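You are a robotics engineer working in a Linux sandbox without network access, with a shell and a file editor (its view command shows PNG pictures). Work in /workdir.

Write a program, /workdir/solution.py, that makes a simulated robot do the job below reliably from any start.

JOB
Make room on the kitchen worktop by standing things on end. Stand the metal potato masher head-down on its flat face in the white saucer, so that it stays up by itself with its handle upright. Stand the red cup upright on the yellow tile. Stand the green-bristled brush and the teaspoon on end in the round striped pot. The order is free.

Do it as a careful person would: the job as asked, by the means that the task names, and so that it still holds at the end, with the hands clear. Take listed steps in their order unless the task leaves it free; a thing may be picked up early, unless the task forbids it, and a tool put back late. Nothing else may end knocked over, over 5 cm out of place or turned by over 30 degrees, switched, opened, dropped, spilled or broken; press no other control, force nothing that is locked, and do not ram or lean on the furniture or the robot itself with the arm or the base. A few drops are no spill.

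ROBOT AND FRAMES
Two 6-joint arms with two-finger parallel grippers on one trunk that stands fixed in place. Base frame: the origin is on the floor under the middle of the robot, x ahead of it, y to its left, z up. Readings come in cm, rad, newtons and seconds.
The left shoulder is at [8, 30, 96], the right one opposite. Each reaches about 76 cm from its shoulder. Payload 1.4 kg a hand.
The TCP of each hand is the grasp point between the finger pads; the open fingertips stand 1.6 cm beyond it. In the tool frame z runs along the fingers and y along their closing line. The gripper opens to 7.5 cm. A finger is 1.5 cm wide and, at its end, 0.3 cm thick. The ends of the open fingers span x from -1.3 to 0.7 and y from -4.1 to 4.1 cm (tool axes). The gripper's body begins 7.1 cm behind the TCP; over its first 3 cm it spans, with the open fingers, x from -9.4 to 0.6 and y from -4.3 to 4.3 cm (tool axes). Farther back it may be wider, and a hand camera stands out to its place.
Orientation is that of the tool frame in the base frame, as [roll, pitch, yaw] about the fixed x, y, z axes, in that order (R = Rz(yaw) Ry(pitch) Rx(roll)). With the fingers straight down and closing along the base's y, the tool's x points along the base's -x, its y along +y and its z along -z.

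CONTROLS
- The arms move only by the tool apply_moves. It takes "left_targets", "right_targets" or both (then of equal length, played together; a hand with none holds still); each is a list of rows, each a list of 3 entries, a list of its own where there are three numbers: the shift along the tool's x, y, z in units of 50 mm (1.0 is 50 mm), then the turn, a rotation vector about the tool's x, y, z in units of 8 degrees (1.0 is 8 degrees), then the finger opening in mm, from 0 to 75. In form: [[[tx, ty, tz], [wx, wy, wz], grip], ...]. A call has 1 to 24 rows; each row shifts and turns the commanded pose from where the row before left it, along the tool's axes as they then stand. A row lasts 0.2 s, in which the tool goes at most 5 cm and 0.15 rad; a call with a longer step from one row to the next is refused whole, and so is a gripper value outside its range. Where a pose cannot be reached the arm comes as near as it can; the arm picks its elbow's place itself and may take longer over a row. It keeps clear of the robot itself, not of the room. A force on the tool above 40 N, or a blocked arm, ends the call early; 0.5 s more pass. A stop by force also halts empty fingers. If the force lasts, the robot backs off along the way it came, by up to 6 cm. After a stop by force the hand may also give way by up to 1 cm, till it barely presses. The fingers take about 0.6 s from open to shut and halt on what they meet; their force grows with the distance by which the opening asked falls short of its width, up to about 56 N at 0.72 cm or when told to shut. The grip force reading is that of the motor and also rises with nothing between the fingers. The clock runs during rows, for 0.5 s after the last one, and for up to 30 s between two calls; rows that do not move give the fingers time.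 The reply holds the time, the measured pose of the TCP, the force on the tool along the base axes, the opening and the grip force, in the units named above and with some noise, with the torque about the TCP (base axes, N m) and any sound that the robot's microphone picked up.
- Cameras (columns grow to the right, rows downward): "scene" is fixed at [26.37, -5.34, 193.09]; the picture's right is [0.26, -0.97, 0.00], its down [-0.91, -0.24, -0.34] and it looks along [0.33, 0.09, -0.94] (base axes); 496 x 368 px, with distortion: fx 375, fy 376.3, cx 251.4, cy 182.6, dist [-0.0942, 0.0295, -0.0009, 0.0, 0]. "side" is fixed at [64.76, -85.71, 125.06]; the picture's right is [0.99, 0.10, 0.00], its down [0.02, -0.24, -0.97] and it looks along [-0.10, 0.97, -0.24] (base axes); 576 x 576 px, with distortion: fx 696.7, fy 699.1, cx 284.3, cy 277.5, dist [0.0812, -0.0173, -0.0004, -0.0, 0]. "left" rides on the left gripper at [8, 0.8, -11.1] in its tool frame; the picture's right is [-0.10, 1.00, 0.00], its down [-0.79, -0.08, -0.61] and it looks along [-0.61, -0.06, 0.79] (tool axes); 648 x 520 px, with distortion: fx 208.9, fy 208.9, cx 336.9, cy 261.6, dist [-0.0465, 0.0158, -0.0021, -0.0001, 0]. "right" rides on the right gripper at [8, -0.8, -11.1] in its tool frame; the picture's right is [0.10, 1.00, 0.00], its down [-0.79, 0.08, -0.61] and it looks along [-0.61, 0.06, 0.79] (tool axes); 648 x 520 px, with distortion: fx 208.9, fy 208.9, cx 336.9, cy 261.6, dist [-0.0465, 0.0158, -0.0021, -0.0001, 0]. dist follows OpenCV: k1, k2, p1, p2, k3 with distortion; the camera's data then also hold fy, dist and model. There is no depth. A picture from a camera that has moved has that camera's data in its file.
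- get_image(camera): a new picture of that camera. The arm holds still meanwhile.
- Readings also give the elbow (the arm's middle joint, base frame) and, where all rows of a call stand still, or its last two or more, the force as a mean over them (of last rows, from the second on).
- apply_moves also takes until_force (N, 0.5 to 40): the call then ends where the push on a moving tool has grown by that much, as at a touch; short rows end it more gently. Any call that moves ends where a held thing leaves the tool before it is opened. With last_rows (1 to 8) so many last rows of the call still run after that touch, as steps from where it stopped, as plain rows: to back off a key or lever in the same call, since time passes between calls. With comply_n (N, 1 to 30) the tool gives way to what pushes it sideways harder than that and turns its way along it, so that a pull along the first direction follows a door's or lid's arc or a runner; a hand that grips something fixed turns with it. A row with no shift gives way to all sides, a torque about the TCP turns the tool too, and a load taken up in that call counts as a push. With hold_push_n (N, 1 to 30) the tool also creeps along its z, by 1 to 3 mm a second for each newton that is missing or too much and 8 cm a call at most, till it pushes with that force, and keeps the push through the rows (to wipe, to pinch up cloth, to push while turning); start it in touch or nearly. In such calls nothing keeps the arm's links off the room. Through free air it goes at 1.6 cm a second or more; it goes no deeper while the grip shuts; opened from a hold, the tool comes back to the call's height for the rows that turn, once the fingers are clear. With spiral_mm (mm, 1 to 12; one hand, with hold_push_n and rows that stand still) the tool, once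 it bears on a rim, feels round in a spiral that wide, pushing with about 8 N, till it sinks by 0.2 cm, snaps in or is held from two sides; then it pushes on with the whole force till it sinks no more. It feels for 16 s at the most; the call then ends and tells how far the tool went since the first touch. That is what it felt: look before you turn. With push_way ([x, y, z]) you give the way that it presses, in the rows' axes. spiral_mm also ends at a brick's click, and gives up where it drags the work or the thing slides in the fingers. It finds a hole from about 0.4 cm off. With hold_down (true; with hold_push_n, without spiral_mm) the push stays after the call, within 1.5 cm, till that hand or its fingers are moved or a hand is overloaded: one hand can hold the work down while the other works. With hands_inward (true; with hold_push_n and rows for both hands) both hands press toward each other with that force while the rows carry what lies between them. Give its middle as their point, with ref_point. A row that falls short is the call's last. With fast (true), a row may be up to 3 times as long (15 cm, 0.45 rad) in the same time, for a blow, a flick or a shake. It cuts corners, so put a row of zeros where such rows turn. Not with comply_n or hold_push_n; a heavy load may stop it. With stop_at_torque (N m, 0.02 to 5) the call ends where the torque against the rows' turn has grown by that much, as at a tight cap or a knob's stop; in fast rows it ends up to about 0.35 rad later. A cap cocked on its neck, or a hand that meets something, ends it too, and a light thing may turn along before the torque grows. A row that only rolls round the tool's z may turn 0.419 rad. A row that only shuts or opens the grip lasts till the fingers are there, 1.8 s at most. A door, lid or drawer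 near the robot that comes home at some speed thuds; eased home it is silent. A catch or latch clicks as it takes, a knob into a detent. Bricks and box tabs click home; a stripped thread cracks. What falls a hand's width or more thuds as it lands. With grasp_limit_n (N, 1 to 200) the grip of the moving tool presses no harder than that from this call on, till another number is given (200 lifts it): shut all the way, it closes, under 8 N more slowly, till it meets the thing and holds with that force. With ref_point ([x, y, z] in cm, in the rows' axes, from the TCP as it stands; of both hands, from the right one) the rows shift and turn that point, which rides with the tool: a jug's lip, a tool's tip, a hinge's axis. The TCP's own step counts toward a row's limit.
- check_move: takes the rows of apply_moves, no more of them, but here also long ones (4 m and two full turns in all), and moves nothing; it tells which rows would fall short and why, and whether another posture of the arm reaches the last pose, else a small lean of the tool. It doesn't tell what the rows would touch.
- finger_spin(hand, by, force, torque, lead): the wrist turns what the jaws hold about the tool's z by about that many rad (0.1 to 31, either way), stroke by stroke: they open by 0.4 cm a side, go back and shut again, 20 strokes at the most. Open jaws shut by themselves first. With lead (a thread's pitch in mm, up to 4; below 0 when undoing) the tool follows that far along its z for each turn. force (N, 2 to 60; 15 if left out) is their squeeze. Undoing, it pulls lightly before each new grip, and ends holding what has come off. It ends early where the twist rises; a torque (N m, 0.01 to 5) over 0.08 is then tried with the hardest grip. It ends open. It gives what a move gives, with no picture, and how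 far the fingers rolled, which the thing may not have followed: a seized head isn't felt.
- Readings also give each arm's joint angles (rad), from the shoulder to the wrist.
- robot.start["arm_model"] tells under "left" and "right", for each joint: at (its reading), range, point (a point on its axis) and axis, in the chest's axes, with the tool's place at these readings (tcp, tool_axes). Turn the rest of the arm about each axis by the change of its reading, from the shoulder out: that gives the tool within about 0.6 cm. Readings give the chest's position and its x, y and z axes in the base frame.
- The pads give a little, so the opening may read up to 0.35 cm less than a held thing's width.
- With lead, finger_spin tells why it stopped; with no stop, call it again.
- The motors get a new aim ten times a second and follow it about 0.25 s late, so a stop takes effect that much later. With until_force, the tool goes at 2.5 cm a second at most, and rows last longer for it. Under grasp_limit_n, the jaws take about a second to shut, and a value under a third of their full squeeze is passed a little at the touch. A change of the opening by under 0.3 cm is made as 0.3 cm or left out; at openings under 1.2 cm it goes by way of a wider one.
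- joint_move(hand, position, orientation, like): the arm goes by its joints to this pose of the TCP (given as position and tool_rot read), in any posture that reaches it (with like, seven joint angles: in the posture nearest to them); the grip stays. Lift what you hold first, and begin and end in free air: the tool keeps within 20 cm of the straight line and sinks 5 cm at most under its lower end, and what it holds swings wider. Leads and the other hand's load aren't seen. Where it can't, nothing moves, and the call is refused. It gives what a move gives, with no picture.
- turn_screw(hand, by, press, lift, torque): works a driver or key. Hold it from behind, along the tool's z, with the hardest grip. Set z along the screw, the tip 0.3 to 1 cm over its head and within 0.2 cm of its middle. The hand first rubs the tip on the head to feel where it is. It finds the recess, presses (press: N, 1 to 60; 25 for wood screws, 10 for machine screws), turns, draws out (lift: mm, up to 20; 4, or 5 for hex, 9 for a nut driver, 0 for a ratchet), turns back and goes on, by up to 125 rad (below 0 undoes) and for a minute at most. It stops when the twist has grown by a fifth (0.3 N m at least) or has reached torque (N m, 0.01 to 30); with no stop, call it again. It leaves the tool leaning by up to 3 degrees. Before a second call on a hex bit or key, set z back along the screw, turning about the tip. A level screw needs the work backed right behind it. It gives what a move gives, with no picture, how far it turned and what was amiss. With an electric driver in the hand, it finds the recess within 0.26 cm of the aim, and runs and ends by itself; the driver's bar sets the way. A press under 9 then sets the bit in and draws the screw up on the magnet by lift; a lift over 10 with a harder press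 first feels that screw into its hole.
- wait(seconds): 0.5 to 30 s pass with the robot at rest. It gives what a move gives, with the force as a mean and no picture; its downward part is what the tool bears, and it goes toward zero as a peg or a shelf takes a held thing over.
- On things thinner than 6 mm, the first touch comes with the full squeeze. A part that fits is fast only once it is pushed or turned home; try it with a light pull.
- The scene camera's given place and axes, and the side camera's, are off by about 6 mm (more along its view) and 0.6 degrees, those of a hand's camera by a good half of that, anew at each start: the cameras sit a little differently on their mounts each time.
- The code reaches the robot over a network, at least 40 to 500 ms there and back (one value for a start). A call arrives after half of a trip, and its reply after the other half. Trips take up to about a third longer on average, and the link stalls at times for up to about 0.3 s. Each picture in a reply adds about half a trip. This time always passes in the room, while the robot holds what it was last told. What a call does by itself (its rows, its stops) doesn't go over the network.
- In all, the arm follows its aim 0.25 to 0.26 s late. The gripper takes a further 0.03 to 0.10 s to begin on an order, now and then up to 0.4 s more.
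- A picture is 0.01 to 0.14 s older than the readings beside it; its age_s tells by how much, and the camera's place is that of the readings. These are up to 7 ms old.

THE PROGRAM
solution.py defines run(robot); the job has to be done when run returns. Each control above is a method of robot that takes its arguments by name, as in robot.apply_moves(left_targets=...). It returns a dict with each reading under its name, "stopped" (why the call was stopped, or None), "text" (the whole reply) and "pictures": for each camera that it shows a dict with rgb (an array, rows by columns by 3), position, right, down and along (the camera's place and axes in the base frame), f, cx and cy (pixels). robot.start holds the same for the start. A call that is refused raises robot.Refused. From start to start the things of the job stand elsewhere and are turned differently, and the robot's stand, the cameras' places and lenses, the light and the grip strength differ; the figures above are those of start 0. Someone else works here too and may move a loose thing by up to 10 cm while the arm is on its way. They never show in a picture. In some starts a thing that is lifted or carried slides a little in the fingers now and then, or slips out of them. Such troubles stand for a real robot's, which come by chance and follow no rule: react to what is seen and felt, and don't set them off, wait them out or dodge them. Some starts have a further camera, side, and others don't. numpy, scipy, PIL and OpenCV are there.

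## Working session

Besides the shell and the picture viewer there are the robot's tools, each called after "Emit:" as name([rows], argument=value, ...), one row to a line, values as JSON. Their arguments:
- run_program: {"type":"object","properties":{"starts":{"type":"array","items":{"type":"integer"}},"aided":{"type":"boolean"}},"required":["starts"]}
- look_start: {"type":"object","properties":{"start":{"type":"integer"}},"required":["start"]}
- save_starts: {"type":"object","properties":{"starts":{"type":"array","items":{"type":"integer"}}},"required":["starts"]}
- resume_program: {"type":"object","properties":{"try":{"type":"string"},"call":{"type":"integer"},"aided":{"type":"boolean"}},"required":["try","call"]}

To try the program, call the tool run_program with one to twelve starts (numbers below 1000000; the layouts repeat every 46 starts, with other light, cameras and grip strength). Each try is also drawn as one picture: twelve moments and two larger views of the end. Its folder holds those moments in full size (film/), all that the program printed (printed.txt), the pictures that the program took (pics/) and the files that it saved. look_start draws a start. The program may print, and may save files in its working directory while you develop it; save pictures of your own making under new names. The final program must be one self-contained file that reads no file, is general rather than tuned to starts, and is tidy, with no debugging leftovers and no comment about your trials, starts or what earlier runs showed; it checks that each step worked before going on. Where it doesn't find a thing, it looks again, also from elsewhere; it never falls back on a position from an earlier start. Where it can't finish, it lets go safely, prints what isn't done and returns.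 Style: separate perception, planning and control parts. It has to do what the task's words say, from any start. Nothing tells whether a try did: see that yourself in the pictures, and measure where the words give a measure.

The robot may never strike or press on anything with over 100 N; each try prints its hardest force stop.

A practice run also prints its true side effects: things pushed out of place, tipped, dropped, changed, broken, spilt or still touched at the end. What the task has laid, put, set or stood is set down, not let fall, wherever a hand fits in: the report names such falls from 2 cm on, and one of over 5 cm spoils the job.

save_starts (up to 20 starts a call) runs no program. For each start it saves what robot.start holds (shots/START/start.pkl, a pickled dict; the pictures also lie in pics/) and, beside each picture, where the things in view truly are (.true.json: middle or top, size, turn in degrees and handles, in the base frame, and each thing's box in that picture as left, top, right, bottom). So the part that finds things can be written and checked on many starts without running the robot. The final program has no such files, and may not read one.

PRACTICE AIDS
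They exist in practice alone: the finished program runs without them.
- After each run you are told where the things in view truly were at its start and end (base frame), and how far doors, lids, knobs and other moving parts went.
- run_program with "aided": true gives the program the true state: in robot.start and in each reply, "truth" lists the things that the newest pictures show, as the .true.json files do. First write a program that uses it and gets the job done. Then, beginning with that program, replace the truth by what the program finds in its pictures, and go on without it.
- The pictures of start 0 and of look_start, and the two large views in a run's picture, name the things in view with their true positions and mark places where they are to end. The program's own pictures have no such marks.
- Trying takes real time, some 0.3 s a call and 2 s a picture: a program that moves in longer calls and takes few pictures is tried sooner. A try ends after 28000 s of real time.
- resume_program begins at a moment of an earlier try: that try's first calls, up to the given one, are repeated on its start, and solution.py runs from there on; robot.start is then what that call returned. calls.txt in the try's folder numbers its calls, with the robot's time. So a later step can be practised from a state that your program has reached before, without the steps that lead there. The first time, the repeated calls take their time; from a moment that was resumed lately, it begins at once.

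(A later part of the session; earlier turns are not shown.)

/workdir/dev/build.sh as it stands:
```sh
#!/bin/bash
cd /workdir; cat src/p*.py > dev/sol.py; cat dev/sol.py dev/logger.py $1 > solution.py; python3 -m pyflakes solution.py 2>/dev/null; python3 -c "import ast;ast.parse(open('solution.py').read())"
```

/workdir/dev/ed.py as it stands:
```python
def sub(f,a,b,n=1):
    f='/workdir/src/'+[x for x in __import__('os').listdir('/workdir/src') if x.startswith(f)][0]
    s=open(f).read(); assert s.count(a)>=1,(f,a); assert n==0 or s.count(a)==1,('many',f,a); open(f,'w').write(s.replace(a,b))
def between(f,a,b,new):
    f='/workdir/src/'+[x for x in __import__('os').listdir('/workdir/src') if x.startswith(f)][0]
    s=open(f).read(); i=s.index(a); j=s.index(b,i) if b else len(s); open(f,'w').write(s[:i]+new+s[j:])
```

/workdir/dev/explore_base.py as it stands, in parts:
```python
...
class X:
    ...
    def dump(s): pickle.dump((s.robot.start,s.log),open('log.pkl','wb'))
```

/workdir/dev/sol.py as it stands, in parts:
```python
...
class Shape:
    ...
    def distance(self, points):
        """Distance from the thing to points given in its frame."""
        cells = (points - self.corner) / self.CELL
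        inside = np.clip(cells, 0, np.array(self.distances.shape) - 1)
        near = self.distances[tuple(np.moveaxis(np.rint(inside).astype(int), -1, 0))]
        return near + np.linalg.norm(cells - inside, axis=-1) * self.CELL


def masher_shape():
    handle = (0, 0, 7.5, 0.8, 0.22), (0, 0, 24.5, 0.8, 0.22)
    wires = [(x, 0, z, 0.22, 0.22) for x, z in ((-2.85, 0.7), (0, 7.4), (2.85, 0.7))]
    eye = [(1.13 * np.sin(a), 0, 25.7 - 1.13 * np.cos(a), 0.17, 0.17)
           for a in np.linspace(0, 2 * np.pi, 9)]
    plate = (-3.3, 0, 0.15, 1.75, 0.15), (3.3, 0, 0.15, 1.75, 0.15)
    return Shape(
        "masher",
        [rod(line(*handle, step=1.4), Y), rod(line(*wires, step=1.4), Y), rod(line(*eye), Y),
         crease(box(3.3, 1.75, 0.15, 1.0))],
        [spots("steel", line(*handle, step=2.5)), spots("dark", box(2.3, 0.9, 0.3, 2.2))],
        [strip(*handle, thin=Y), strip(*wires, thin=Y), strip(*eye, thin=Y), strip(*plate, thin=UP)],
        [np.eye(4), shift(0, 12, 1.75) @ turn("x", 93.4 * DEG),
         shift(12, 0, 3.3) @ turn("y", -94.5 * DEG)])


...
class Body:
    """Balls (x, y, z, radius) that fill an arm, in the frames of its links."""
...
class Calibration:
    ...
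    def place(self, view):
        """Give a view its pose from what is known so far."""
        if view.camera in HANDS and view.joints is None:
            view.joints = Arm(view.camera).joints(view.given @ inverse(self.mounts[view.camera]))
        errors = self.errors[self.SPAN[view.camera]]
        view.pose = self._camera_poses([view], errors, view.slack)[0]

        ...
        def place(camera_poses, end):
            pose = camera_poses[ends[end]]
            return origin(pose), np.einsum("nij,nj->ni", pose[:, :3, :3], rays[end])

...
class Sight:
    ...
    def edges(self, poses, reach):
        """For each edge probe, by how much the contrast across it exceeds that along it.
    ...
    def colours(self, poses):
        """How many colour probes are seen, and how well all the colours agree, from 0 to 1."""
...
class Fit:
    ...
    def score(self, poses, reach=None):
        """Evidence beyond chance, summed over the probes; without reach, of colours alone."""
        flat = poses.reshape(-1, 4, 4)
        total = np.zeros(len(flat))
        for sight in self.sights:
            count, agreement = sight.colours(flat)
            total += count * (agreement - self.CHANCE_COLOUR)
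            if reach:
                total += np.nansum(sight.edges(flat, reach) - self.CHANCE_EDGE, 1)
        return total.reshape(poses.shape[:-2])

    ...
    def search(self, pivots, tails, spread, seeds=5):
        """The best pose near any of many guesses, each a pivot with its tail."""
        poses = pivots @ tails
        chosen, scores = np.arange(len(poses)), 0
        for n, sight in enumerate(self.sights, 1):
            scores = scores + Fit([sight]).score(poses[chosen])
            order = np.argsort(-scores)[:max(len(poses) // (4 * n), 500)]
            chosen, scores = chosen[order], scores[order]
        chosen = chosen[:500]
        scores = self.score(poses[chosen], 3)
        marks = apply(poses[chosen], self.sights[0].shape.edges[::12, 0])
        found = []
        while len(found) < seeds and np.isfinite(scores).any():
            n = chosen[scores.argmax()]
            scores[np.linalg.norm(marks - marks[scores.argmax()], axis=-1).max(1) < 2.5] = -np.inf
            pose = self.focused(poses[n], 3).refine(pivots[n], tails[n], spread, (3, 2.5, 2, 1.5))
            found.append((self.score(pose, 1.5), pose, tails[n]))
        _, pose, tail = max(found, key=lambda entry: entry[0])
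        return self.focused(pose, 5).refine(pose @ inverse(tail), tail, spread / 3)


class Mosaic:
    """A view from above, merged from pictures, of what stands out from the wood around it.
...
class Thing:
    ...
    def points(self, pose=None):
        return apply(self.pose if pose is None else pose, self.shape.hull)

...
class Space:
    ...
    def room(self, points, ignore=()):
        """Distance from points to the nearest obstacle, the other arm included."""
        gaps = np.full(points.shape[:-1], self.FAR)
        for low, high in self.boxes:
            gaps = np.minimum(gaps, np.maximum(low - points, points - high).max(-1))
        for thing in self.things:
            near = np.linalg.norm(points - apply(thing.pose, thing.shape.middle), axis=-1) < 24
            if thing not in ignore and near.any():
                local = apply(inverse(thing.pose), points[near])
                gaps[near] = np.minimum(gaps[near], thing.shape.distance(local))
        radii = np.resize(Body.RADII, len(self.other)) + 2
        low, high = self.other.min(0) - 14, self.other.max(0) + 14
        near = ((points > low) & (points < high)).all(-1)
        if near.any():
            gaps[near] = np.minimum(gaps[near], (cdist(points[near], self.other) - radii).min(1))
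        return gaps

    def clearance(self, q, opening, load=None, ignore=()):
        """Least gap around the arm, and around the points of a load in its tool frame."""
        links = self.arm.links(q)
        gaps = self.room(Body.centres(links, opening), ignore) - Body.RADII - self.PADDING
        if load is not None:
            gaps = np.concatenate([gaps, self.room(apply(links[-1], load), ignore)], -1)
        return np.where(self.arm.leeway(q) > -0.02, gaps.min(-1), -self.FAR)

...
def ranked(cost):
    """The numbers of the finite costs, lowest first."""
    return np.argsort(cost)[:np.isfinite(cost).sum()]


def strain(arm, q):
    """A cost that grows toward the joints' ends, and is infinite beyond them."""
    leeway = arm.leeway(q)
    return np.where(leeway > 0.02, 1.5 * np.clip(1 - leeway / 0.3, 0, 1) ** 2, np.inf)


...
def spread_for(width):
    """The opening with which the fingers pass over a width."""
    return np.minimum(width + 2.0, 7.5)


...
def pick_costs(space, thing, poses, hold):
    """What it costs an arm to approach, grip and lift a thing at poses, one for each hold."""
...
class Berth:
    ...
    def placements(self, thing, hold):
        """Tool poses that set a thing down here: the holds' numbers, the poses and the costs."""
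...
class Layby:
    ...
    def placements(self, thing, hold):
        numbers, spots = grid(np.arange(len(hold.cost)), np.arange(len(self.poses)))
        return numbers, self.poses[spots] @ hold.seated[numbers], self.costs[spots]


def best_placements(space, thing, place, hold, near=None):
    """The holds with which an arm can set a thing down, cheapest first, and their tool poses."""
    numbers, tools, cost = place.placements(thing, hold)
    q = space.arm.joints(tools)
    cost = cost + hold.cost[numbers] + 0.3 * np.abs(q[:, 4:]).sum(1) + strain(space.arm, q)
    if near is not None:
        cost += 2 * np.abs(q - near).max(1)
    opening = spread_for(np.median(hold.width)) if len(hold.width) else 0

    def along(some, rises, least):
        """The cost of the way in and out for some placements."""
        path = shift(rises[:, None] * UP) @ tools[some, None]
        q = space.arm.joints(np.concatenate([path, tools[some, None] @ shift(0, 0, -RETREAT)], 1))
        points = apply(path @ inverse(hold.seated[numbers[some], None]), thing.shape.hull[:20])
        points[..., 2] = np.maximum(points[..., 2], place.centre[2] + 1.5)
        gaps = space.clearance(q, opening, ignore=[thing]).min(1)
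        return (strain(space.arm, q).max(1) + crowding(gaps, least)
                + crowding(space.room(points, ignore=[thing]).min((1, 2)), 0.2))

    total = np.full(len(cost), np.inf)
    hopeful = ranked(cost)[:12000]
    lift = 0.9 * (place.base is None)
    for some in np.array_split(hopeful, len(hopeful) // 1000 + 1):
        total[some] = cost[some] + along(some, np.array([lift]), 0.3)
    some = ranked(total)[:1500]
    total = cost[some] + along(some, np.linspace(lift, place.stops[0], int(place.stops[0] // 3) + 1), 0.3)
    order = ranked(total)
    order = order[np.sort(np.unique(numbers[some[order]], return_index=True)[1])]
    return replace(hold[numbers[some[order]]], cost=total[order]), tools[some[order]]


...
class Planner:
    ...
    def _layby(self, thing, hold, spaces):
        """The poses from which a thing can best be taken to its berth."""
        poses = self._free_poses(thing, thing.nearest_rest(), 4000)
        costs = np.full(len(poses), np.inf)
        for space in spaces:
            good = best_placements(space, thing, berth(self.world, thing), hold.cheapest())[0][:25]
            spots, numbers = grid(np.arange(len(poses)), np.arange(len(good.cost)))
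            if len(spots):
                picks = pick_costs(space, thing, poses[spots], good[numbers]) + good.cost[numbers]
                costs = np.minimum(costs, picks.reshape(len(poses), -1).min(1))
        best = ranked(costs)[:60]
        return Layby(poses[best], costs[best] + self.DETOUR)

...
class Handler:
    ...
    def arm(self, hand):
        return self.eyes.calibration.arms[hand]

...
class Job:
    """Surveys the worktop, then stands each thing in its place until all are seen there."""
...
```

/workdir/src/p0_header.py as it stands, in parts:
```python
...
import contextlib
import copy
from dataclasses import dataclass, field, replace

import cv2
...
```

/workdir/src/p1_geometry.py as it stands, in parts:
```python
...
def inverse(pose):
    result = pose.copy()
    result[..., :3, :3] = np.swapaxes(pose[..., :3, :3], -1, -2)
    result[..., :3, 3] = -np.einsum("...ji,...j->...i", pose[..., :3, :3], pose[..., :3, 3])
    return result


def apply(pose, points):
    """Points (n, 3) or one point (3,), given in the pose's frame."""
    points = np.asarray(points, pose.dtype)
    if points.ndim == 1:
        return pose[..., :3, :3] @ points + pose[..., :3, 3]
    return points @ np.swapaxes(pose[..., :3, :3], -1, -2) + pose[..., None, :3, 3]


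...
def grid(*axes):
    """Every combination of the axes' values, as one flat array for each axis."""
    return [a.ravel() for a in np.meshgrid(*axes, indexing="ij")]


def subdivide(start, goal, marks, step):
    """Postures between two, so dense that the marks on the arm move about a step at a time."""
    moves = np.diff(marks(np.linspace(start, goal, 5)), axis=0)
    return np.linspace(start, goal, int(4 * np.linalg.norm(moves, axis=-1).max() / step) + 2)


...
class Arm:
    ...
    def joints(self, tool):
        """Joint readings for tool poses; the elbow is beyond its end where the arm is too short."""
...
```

```bash
cd /workdir/dev; export OMP_NUM_THREADS=1 OPENBLAS_NUM_THREADS=1; python3 - <<'E'
from ed import *
between('p7','        gaps = np.full(points.shape[:-1], self.FAR)','    def clearance','''        flat = points.reshape(-1, 3).astype(np.float32)
        axes = np.ascontiguousarray(flat.T)
        gaps = np.full(len(flat), self.FAR, np.float32)
        for low, high in self.boxes[..., None].astype(np.float32):
            gaps = np.minimum(gaps, np.maximum(low - axes, axes - high).max(0))

        def near(cloud, reach):
            low, high = np.float32([cloud.min(0) - reach, cloud.max(0) + reach])[..., None]
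            return np.flatnonzero(((axes > low) & (axes < high)).all(0))

        for thing in self.things:
            if thing not in ignore:
                some = near(thing.points(), 9)
                local = apply(inverse(thing.pose).astype(np.float32), flat[some])
                gaps[some] = np.minimum(gaps[some], thing.shape.distance(local))
        some = near(self.other, 14)
        radii = np.resize(Body.RADII, len(self.other)) + 2
        gaps[some] = np.minimum(gaps[some], (cdist(flat[some], self.other) - radii).min(1))
        return gaps.reshape(points.shape[:-1])

''')
between('p2','        cells = (points - self.corner) / self.CELL','def masher_shape','''        cells = (np.moveaxis(points, -1, 0).T - self.corner[(...,) + (None,) * 0]) / self.CELL
''')
between('p2','        cells = (np.moveaxis(points, -1, 0).T','def masher_shape','''        cells = np.ascontiguousarray((points.reshape(-1, 3) - self.corner).T, np.float32) / self.CELL
        inside = np.clip(cells, 0, np.float32(self.distances.shape)[:, None] - 1)
        near = self.distances[tuple((inside + 0.5).astype(np.int32))]
        return (near + np.sqrt(np.sum((cells - inside) ** 2, 0)) * self.CELL).reshape(points.shape[:-1])


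''')
sub('p7','''    hopeful = ranked(cost)[:12000]
''','''    hopeful = ranked(cost)[:12000]
''')
between('p7','    for some in np.array_split(hopeful','    order = ranked(total)','''    for some in np.array_split(hopeful, len(hopeful) // 500 + 1):
        if len(some) and cost[some[0]] < total.min() + 1.5:
            total[some] = cost[some] + along(some, np.array([lift]), 0.3)
    some = ranked(total)[:700]
    total = cost[some] + along(some, np.linspace(lift, place.stops[0], int(place.stops[0] // 3) + 1), 0.3)
''')
E
./build.sh; (python3 fake.py "range(0,23)" > /tmp/a.txt 2>&1 &  python3 fake.py "range(23,46)" > /tmp/b.txt 2>&1; wait); cat /tmp/a.txt /tmp/b.txt | cut -c1-330
```

```text
0 OK move 242s calls 105 pics 55 cpu 15 gap -0.9r@6 mas:l1.5 cup:r0.5 tea:r6.9 bru:l4.6
1 OK move 252s calls 108 pics 55 cpu 15 gap 0.0l@153 mas:l1.5 cup:l7.5 tea:l6.4 bru:l3.6
2 OK move 336s calls 143 pics 73 cpu 18 gap 0.8l@91 mas:l1.5 cup:r0.7 tea:l6.0> tea:r2.7 bru:l6.5> bru:l2.6
3 OK move 216s calls 92 pics 55 cpu 6 gap 0.6l@207 mas:l1.5 cup:r0.5 tea:l4.6 bru:l3.4
4 OK move 247s calls 107 pics 55 cpu 12 gap 0.9l@84 mas:l1.5 cup:r0.4 tea:l2.7 bru:l5.6
5 OK move 260s calls 107 pics 55 cpu 9 gap 0.1l@216 mas:l1.5 cup:r0.5 tea:l4.3 bru:l2.8
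6 OK move 276s calls 122 pics 55 cpu 14 gap 0.9l@224 mas:l1.5 cup:r0.4 tea:l2.3 bru:l7.5
7 OK move 255s calls 103 pics 55 cpu 13 gap 0.8r@149 mas:l1.5 cup:r0.4 tea:l6.5 bru:l4.4
8 OK move 237s calls 99 pics 55 cpu 10 gap 0.8l@187 mas:l1.5 cup:r0.4 tea:l3.4 bru:l2.6
9 OK move 259s calls 110 pics 55 cpu 10 gap 0.3l@194 mas:l1.5 cup:r0.4 tea:l4.0 bru:l3.0
10 OK move 239s calls 98 pics 55 cpu 10 gap 0.2l@200 mas:l1.5 cup:r0.4 tea:l4.5 bru:l1.9
11 OK move 282s calls 118 pics 64 cpu 17 gap 0.6l@199 mas:l1.5 cup:r0.4 tea:l11.2> tea:l2.9 bru:l3.9
12 OK move 214s calls 92 pics 55 cpu 10 gap 0.3l@164 mas:l1.3 cup:r0.4 tea:l3.4 bru:l4.8
13 OK move 236s calls 101 pics 55 cpu 11 gap -0.0l@158 mas:l1.5 cup:r0.4 tea:l3.5 bru:l3.5
14 OK move 239s calls 98 pics 55 cpu 14 gap 0.5l@197 mas:l1.5 cup:r0.5 tea:l4.0 bru:l6.5
15 OK move 227s calls 97 pics 55 cpu 10 gap 0.7l@219 mas:l1.3 cup:r0.5 tea:l3.6 bru:l2.4
16 OK move 262s calls 112 pics 55 cpu 12 gap 0.8l@115 mas:l1.3 cup:r1.0 tea:l3.7 bru:l4.8
17 OK move 234s calls 98 pics 55 cpu 10 gap 0.5l@169 mas:l1.5 cup:r0.4 tea:l4.4 bru:r2.3
18 OK move 230s calls 94 pics 55 cpu 10 gap 0.0l@189 mas:l1.5 cup:r0.4 tea:l4.4 bru:l2.9
19 OK move 242s calls 102 pics 55 cpu 11 gap -0.0l@200 mas:l1.5 cup:r0.4 tea:l4.4 bru:l3.5
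20 OK move 255s calls 104 pics 55 cpu 10 gap 0.1l@216 mas:l1.3 cup:r0.4 tea:l3.3 bru:l4.6
21 OK move 261s calls 109 pics 55 cpu 14 gap 0.7l@200 mas:l1.3 cup:r0.4 tea:l6.8 bru:l3.6
22 OK move 235s calls 99 pics 55 cpu 13 gap 0.4l@227 mas:l1.5 cup:r0.5 tea:l4.9 bru:l9.8
MB 597
23 OK move 265s calls 113 pics 55 cpu 16 gap 0.6l@197 mas:l1.5 cup:r0.4 tea:l4.5 bru:l9.5
24 OK move 234s calls 98 pics 55 cpu 9 gap 0.8l@180 mas:l1.5 cup:r0.4 tea:l2.7 bru:l4.0
25 OK move 228s calls 95 pics 55 cpu 14 gap -0.2l@188 mas:l1.5 cup:r0.4 tea:l2.8 bru:l6.3
26 OK move 226s calls 96 pics 55 cpu 7 gap 0.5l@170 mas:l1.3 cup:r0.4 tea:l3.2 bru:l4.7
27 OK move 227s calls 97 pics 55 cpu 7 gap 0.5l@165 mas:l1.3 cup:r0.4 tea:l3.1 bru:l1.7
28 OK move 252s calls 107 pics 55 cpu 13 gap 0.0r@6 mas:l1.5 cup:r0.4 tea:l6.7 bru:l3.6
29 OK move 236s calls 101 pics 55 cpu 13 gap 0.4l@175 mas:l1.5 cup:r0.4 tea:l5.9 bru:l1.6
30 OK move 245s calls 107 pics 55 cpu 9 gap 0.2l@161 mas:l1.5 cup:r0.9 tea:l4.8 bru:l4.1
31 OK move 253s calls 105 pics 55 cpu 12 gap 0.6l@213 mas:l1.5 cup:r0.4 tea:l2.3 bru:l6.1
32 OK move 224s calls 96 pics 55 cpu 9 gap 0.5l@143 mas:l1.3 cup:r0.6 tea:l2.9 bru:l3.0
33 OK move 287s calls 121 pics 64 cpu 18 gap 0.8l@251 mas:l1.5 cup:r0.4 tea:l4.0 bru:l5.3> bru:l1.6
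34 OK move 265s calls 111 pics 55 cpu 11 gap -0.4l@214 mas:l1.3 cup:r0.4 tea:l3.5 bru:l2.5
35 OK move 270s calls 118 pics 64 cpu 18 gap 0.6l@188 mas:l1.3 cup:r0.4 tea:l3.8 bru:l5.9> bru:l2.1
36 OK move 257s calls 108 pics 55 cpu 11 gap -0.2r@6 mas:l1.5 cup:r0.4 tea:l2.6 bru:l2.6
37 OK move 250s calls 108 pics 55 cpu 10 gap 0.3l@187 mas:l1.3 cup:r0.6 tea:l3.6 bru:l1.7
38 OK move 237s calls 103 pics 55 cpu 17 gap 0.6l@182 mas:l1.5 cup:r0.5 tea:l4.4 bru:l5.8
39 OK move 252s calls 103 pics 55 cpu 9 gap 0.3l@191 mas:l1.5 cup:r0.4 tea:l3.7 bru:l4.8
40 OK move 243s calls 101 pics 55 cpu 12 gap 0.3l@188 mas:l1.3 cup:r0.4 tea:l3.5 bru:l3.4
41 OK move 273s calls 114 pics 64 cpu 17 gap 0.6l@177 mas:l1.5 cup:r1.0 tea:l3.3 bru:l5.3> bru:l1.4
42 OK move 298s calls 130 pics 64 cpu 18 gap 0.3l@289 mas:l1.5 cup:r1.2 tea:l6.0> tea:l2.3 bru:l3.6
43 OK move 274s calls 113 pics 64 cpu 16 gap 0.3l@267 mas:l1.5 cup:r0.4 tea:l6.0> tea:l2.3 bru:l4.5
44 OK move 264s calls 110 pics 64 cpu 19 gap -0.4l@189 mas:l1.5 cup:r5.9 tea:l4.1 bru:l8.0> bru:r2.6
45 OK move 254s calls 109 pics 55 cpu 10 gap 0.3l@216 mas:l1.5 cup:r0.5 tea:l3.1 bru:l4.1
MB 635
```

```bash
cd /workdir/dev; export OMP_NUM_THREADS=1 OPENBLAS_NUM_THREADS=1; python3 - <<'E'
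from ed import *
sub('p1','''def subdivide(''','''def batches(count, size):
    """The numbers up to a count, in runs of about a size."""
    return np.array_split(np.arange(count), count // size + 1)


def subdivide(''')
between('p5','        for sight in self.sights:\n            count, agreement = sight.colours(flat)','        return total.reshape','''        for sight, some in itertools.product(self.sights, batches(len(flat), 3000)):
            count, agreement = sight.colours(flat[some])
            total[some] += count * (agreement - self.CHANCE_COLOUR)
            if reach:
                total[some] += np.nansum(sight.edges(flat[some], reach) - self.CHANCE_EDGE, 1)
''')
sub('p0','import copy\n','import copy\nimport itertools\n')
between('p7','    numbers, tools, cost = place.placements(thing, hold)','    opening = spread_for(np.median','''    found = []
    for some in batches(len(hold.cost), 30):
        numbers, tools, cost = place.placements(thing, hold[some])
        q = space.arm.joints(tools)
        cost = cost + hold.cost[some[numbers]] + 0.3 * np.abs(q[:, 4:]).sum(1) + strain(space.arm, q)
        if near is not None:
            cost += 2 * np.abs(q - near).max(1)
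        best = ranked(cost)[:3000]
        found.append((some[numbers[best]], tools[best], cost[best]))
    numbers, tools, cost = map(np.concatenate, zip(*found))
''')
between('p7','            spots, numbers = grid(np.arange(len(poses)), np.arange(len(good.cost)))','        best = ranked(costs)[:60]','''            for n, cost in enumerate(good.cost):
                picks = pick_costs(space, thing, poses, good[np.full(len(poses), n)])
                costs = np.minimum(costs, picks + cost)
''')
sub('p7','''    for some in np.array_split(hopeful, len(hopeful) // 500 + 1):
''','''    for some in (hopeful[run] for run in batches(len(hopeful), 500)):
''')
E
cat > logger.py <<'E'
# ---- dev only
import pickle as _pk, time as _tm, traceback as _tb, resource as _rs, os as _os
_F=open('log.pkl','wb'); _T0=_tm.time(); _CAP=750
class _Cap(BaseException): pass
def note(kind,*a):
    if kind=='picture':
        c,v,t=a; a=(c,dict(given=v.given,pose=v.pose,joints=v.joints,focal=v.focal,centre=v.centre,dist=v.dist,wood=v.wood,hidden=np.packbits(v.hidden),jpg=cv2.imencode('.png',v.rgb,[cv2.IMWRITE_PNG_COMPRESSION,1])[1]),t)
    if kind=='move': a=a[:3]+({**{k:x for k,x in a[3].items() if k!='pictures'},'wall':_tm.time()-_T0},)
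    if kind=='plan': a=a[:2]+(vars(a[2]),)+a[3:]
    _pk.dump((kind,_tm.process_time(),a),_F); _F.flush()
    if kind=='move' and (a[3]['time']>_CAP or _os.path.exists('/workdir/STOP')): raise _Cap
def run(robot):
    cv2.setNumThreads(1)
    j=Job(robot); C=j.eyes.calibration; adj=C.adjust
    def adjust(t):
        adj(t); note('cal',C.errors,[v.pose for v in C.views],len(C.matches),C.mounts)
    C.adjust=adjust
    try: j.run()
    except _Cap: print('CAP')
    finally: print('cpu',round(_tm.process_time()),'MB',_rs.getrusage(0).ru_maxrss//1024,'wall',round(_tm.time()-_T0))
E
./build.sh; python3 fake.py "(2,)"; python3 fake.py "(44,)"; (python3 fake.py "range(0,8)" 1 > /tmp/a.txt 2>&1 &  python3 fake.py "range(23,31)" 1 > /tmp/b.txt 2>&1; wait); cat /tmp/a.txt /tmp/b.txt | cut -c1-600; env | grep -i thread; free -m
```

```text
2 OK move 336s calls 143 pics 73 cpu 22 gap 0.8l@91 mas:l1.5 cup:r0.7 tea:l6.0> tea:r2.7 bru:l6.5> bru:l2.6
MB 329
44 OK move 264s calls 110 pics 64 cpu 21 gap -0.4l@189 mas:l1.5 cup:r5.9 tea:l4.1 bru:l8.0> bru:r2.6
MB 337
0 OK move 246s calls 108 pics 55 cpu 13 gap -0.9r@6 mas:l1.5 cup:r0.5 tea:r6.9 bru:l4.6
1 FAIL move 250s calls 104 pics 56 cpu 22 gap 0.1l@198 mas:l1.5 cup:l7.5 [148 the left arm was stopped: left the tool] [158 no way to take the cup] [158 no way to take the cup] tea:l6.4 bru:l3.6
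2 FAIL move 367s calls 152 pics 79 cpu 20 gap -0.7r@253 mas:l1.5 cup:r0.7 tea:l6.0> tea:r2.7 [235 the teaspoon or its place has shifted] [244 the teaspoon or its place has shifted] [244 the teaspoon can't be set down as it sits in] [244 the teaspoon can't be set down as it sits in] [244 the teaspoon can't be set down as it sits in] [244 the teaspoon can't be set down as it sits in] [244 the teaspoon can't be set down as it sits in] [244 the teaspoon can't be set down as it sits in] [244 the teaspoon can't be set down as it sits in] bru:l6.2> bru:l2.8 [319 the left arm was stopped: left the too
3 OK move 219s calls 93 pics 55 cpu 6 gap 0.6l@210 mas:l1.5 cup:r0.5 tea:l4.6 bru:l3.4
4 OK move 247s calls 107 pics 55 cpu 12 gap 0.9l@84 mas:l1.5 cup:r0.4 tea:l2.7 bru:l5.6
5 OK move 318s calls 132 pics 68 cpu 16 gap 0.0l@241 mas:l1.5 cup:r0.5 tea:l4.3 bru:l2.8 [222 the left arm was stopped: left the tool] bru:l1.5 [260 the left arm was stopped: left the tool] bru:l0.8
6 FAIL move 256s calls 111 pics 51 cpu 17 gap 1.0l@211 mas:l1.5 cup:r0.4 tea:l2.3 [190 the left arm was stopped: left the tool] [198 no way to take the teaspoon] [198 no way to take the teaspoon] bru:l7.5
7 OK move 312s calls 129 pics 68 cpu 15 gap 0.8l@274 mas:l1.5 cup:r0.4 [138 the right arm was stopped: left the tool] cup:r4.1> cup:r0.6 tea:l6.5 bru:l4.4
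MB 442
23 OK move 263s calls 109 pics 55 cpu 16 gap 0.3l@197 mas:l1.5 cup:r0.4 tea:l4.5 bru:l9.5
24 FAIL move 234s calls 98 pics 52 cpu 32 gap 0.9l@86 mas:l1.5 cup:r0.4 tea:l2.7 bru:l4.0 [202 the left arm was stopped: left the tool] bru:l2.5 [224 no free way for the left arm] [224 no free way for the left arm] [224 no free way for the left arm] [224 no free way for the left arm] [224 no free way for the left arm] [224 no free way for the left arm] [224 no free way for the left arm] [224 no free way for the left arm] [224 no free way for the left arm]
25 OK move 251s calls 104 pics 60 cpu 12 gap -0.2l@185 mas:l1.5 cup:r0.4 tea:l2.8 bru:l6.3 [193 the left arm was stopped: left the tool] bru:l3.3
26 FAIL move 227s calls 97 pics 52 cpu 34 gap -0.1l@169 mas:l1.3 cup:r0.4 tea:l3.2 [151 the left arm was stopped: left the tool] tea:l10.4 [171 no free way for the left arm] [171 no free way for the left arm] [171 no free way for the left arm] [171 no free way for the left arm] [171 no free way for the left arm] [171 no free way for the left arm] [171 no free way for the left arm] [171 no free way for the left arm] [171 no free way for the left arm] bru:l4.7
27 FAIL move 214s calls 90 pics 54 cpu 13 gap 0.3l@153 mas:l1.3 cup:r0.4 [112 the right arm was stopped: left the tool] [120 no way to take the cup] [120 no way to take the cup] tea:l3.1 bru:l1.7
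28 OK move 375s calls 157 pics 85 cpu 22 gap 0.0r@6 mas:l1.5 [98 the left hand does not get to where it shoul] mas:l0.2 cup:r0.4 tea:l6.5 [232 the left arm was stopped: left the tool] tea:r5.4 bru:l3.6 [321 the left arm was stopped: left the tool] bru:l2.8
29 OK move 314s calls 134 pics 72 cpu 22 gap 0.8l@66 mas:l1.5 [89 the masher or its place has shifted] mas:l0.2 cup:r0.4 tea:l5.9 bru:l1.6 [254 the left arm was stopped: left the tool] bru:l3.4
30 OK move 278s calls 121 pics 60 cpu 10 gap 0.2l@186 mas:l1.5 cup:r0.9 [126 the right arm was stopped: left the tool] cup:r2.5 tea:l4.8 bru:l4.1
MB 418
OPENBLAS_NUM_THREADS=1
OMP_NUM_THREADS=1
               total        used        free      shared  buff/cache   available
Mem:            3984         328        3337          13         542        3656
Swap:              0           0           0
```

```bash
cd /workdir; ls; ls dev src; wc -l src/*.py solution.py; cat dev/build.sh; cat dev/logger.py
```

```text
dev
pics
runs
shots
solution.py
src
start0
view
dev:
a.txt
b.txt
ba0.py
ba1.py
ba2.py
ba3.py
build.sh
cal1.py
cal2.py
cal3.py
common.py
data.py
ed.py
explore1.py
explore2.py
explore3.py
explore_base.py
fake.py
fit0.py
fq.py
hy.pkl
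hy.py
hy2.py
kin0.py
lay.py
lg.py
logger.py
m10.py
m2.py
m3.py
m4.py
m5.py
m6.py
m7.py
m8.py
m9.py
mc.py
meas.py
mos.py
plantest.py
prof.py
slide.py
sol.py
sp1.py
sv.py
t.py

src:
p0_header.py
p1_geometry.py
p2_shapes.py
p3_views.py
p4_calib.py
p5_fit.py
p6_world.py
p7_plan.py
p8_control.py
p9_job.py
    27 src/p0_header.py
   179 src/p1_geometry.py
   254 src/p2_shapes.py
   116 src/p3_views.py
   190 src/p4_calib.py
   193 src/p5_fit.py
   297 src/p6_world.py
   432 src/p7_plan.py
   260 src/p8_control.py
   157 src/p9_job.py
  2125 solution.py
  4230 total
#!/bin/bash
cd /workdir; cat src/p*.py > dev/sol.py; cat dev/sol.py dev/logger.py $1 > solution.py; python3 -m pyflakes solution.py 2>/dev/null; python3 -c "import ast;ast.parse(open('solution.py').read())"
# ---- dev only
import pickle as _pk, time as _tm, traceback as _tb, resource as _rs, os as _os
_F=open('log.pkl','wb'); _T0=_tm.time(); _CAP=750
class _Cap(BaseException): pass
def note(kind,*a):
    if kind=='picture':
        c,v,t=a; a=(c,dict(given=v.given,pose=v.pose,joints=v.joints,focal=v.focal,centre=v.centre,dist=v.dist,wood=v.wood,hidden=np.packbits(v.hidden),jpg=cv2.imencode('.png',v.rgb,[cv2.IMWRITE_PNG_COMPRESSION,1])[1]),t)
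    if kind=='move': a=a[:3]+({**{k:x for k,x in a[3].items() if k!='pictures'},'wall':_tm.time()-_T0},)
    if kind=='plan': a=a[:2]+(vars(a[2]),)+a[3:]
    _pk.dump((kind,_tm.process_time(),a),_F); _F.flush()
    if kind=='move' and (a[3]['time']>_CAP or _os.path.exists('/workdir/STOP')): raise _Cap
def run(robot):
    cv2.setNumThreads(1)
    j=Job(robot); C=j.eyes.calibration; adj=C.adjust
    def adjust(t):
        adj(t); note('cal',C.errors,[v.pose for v in C.views],len(C.matches),C.mounts)
    C.adjust=adjust
    try: j.run()
    except _Cap: print('CAP')
    finally: print('cpu',round(_tm.process_time()),'MB',_rs.getrusage(0).ru_maxrss//1024,'wall',round(_tm.time()-_T0))
```

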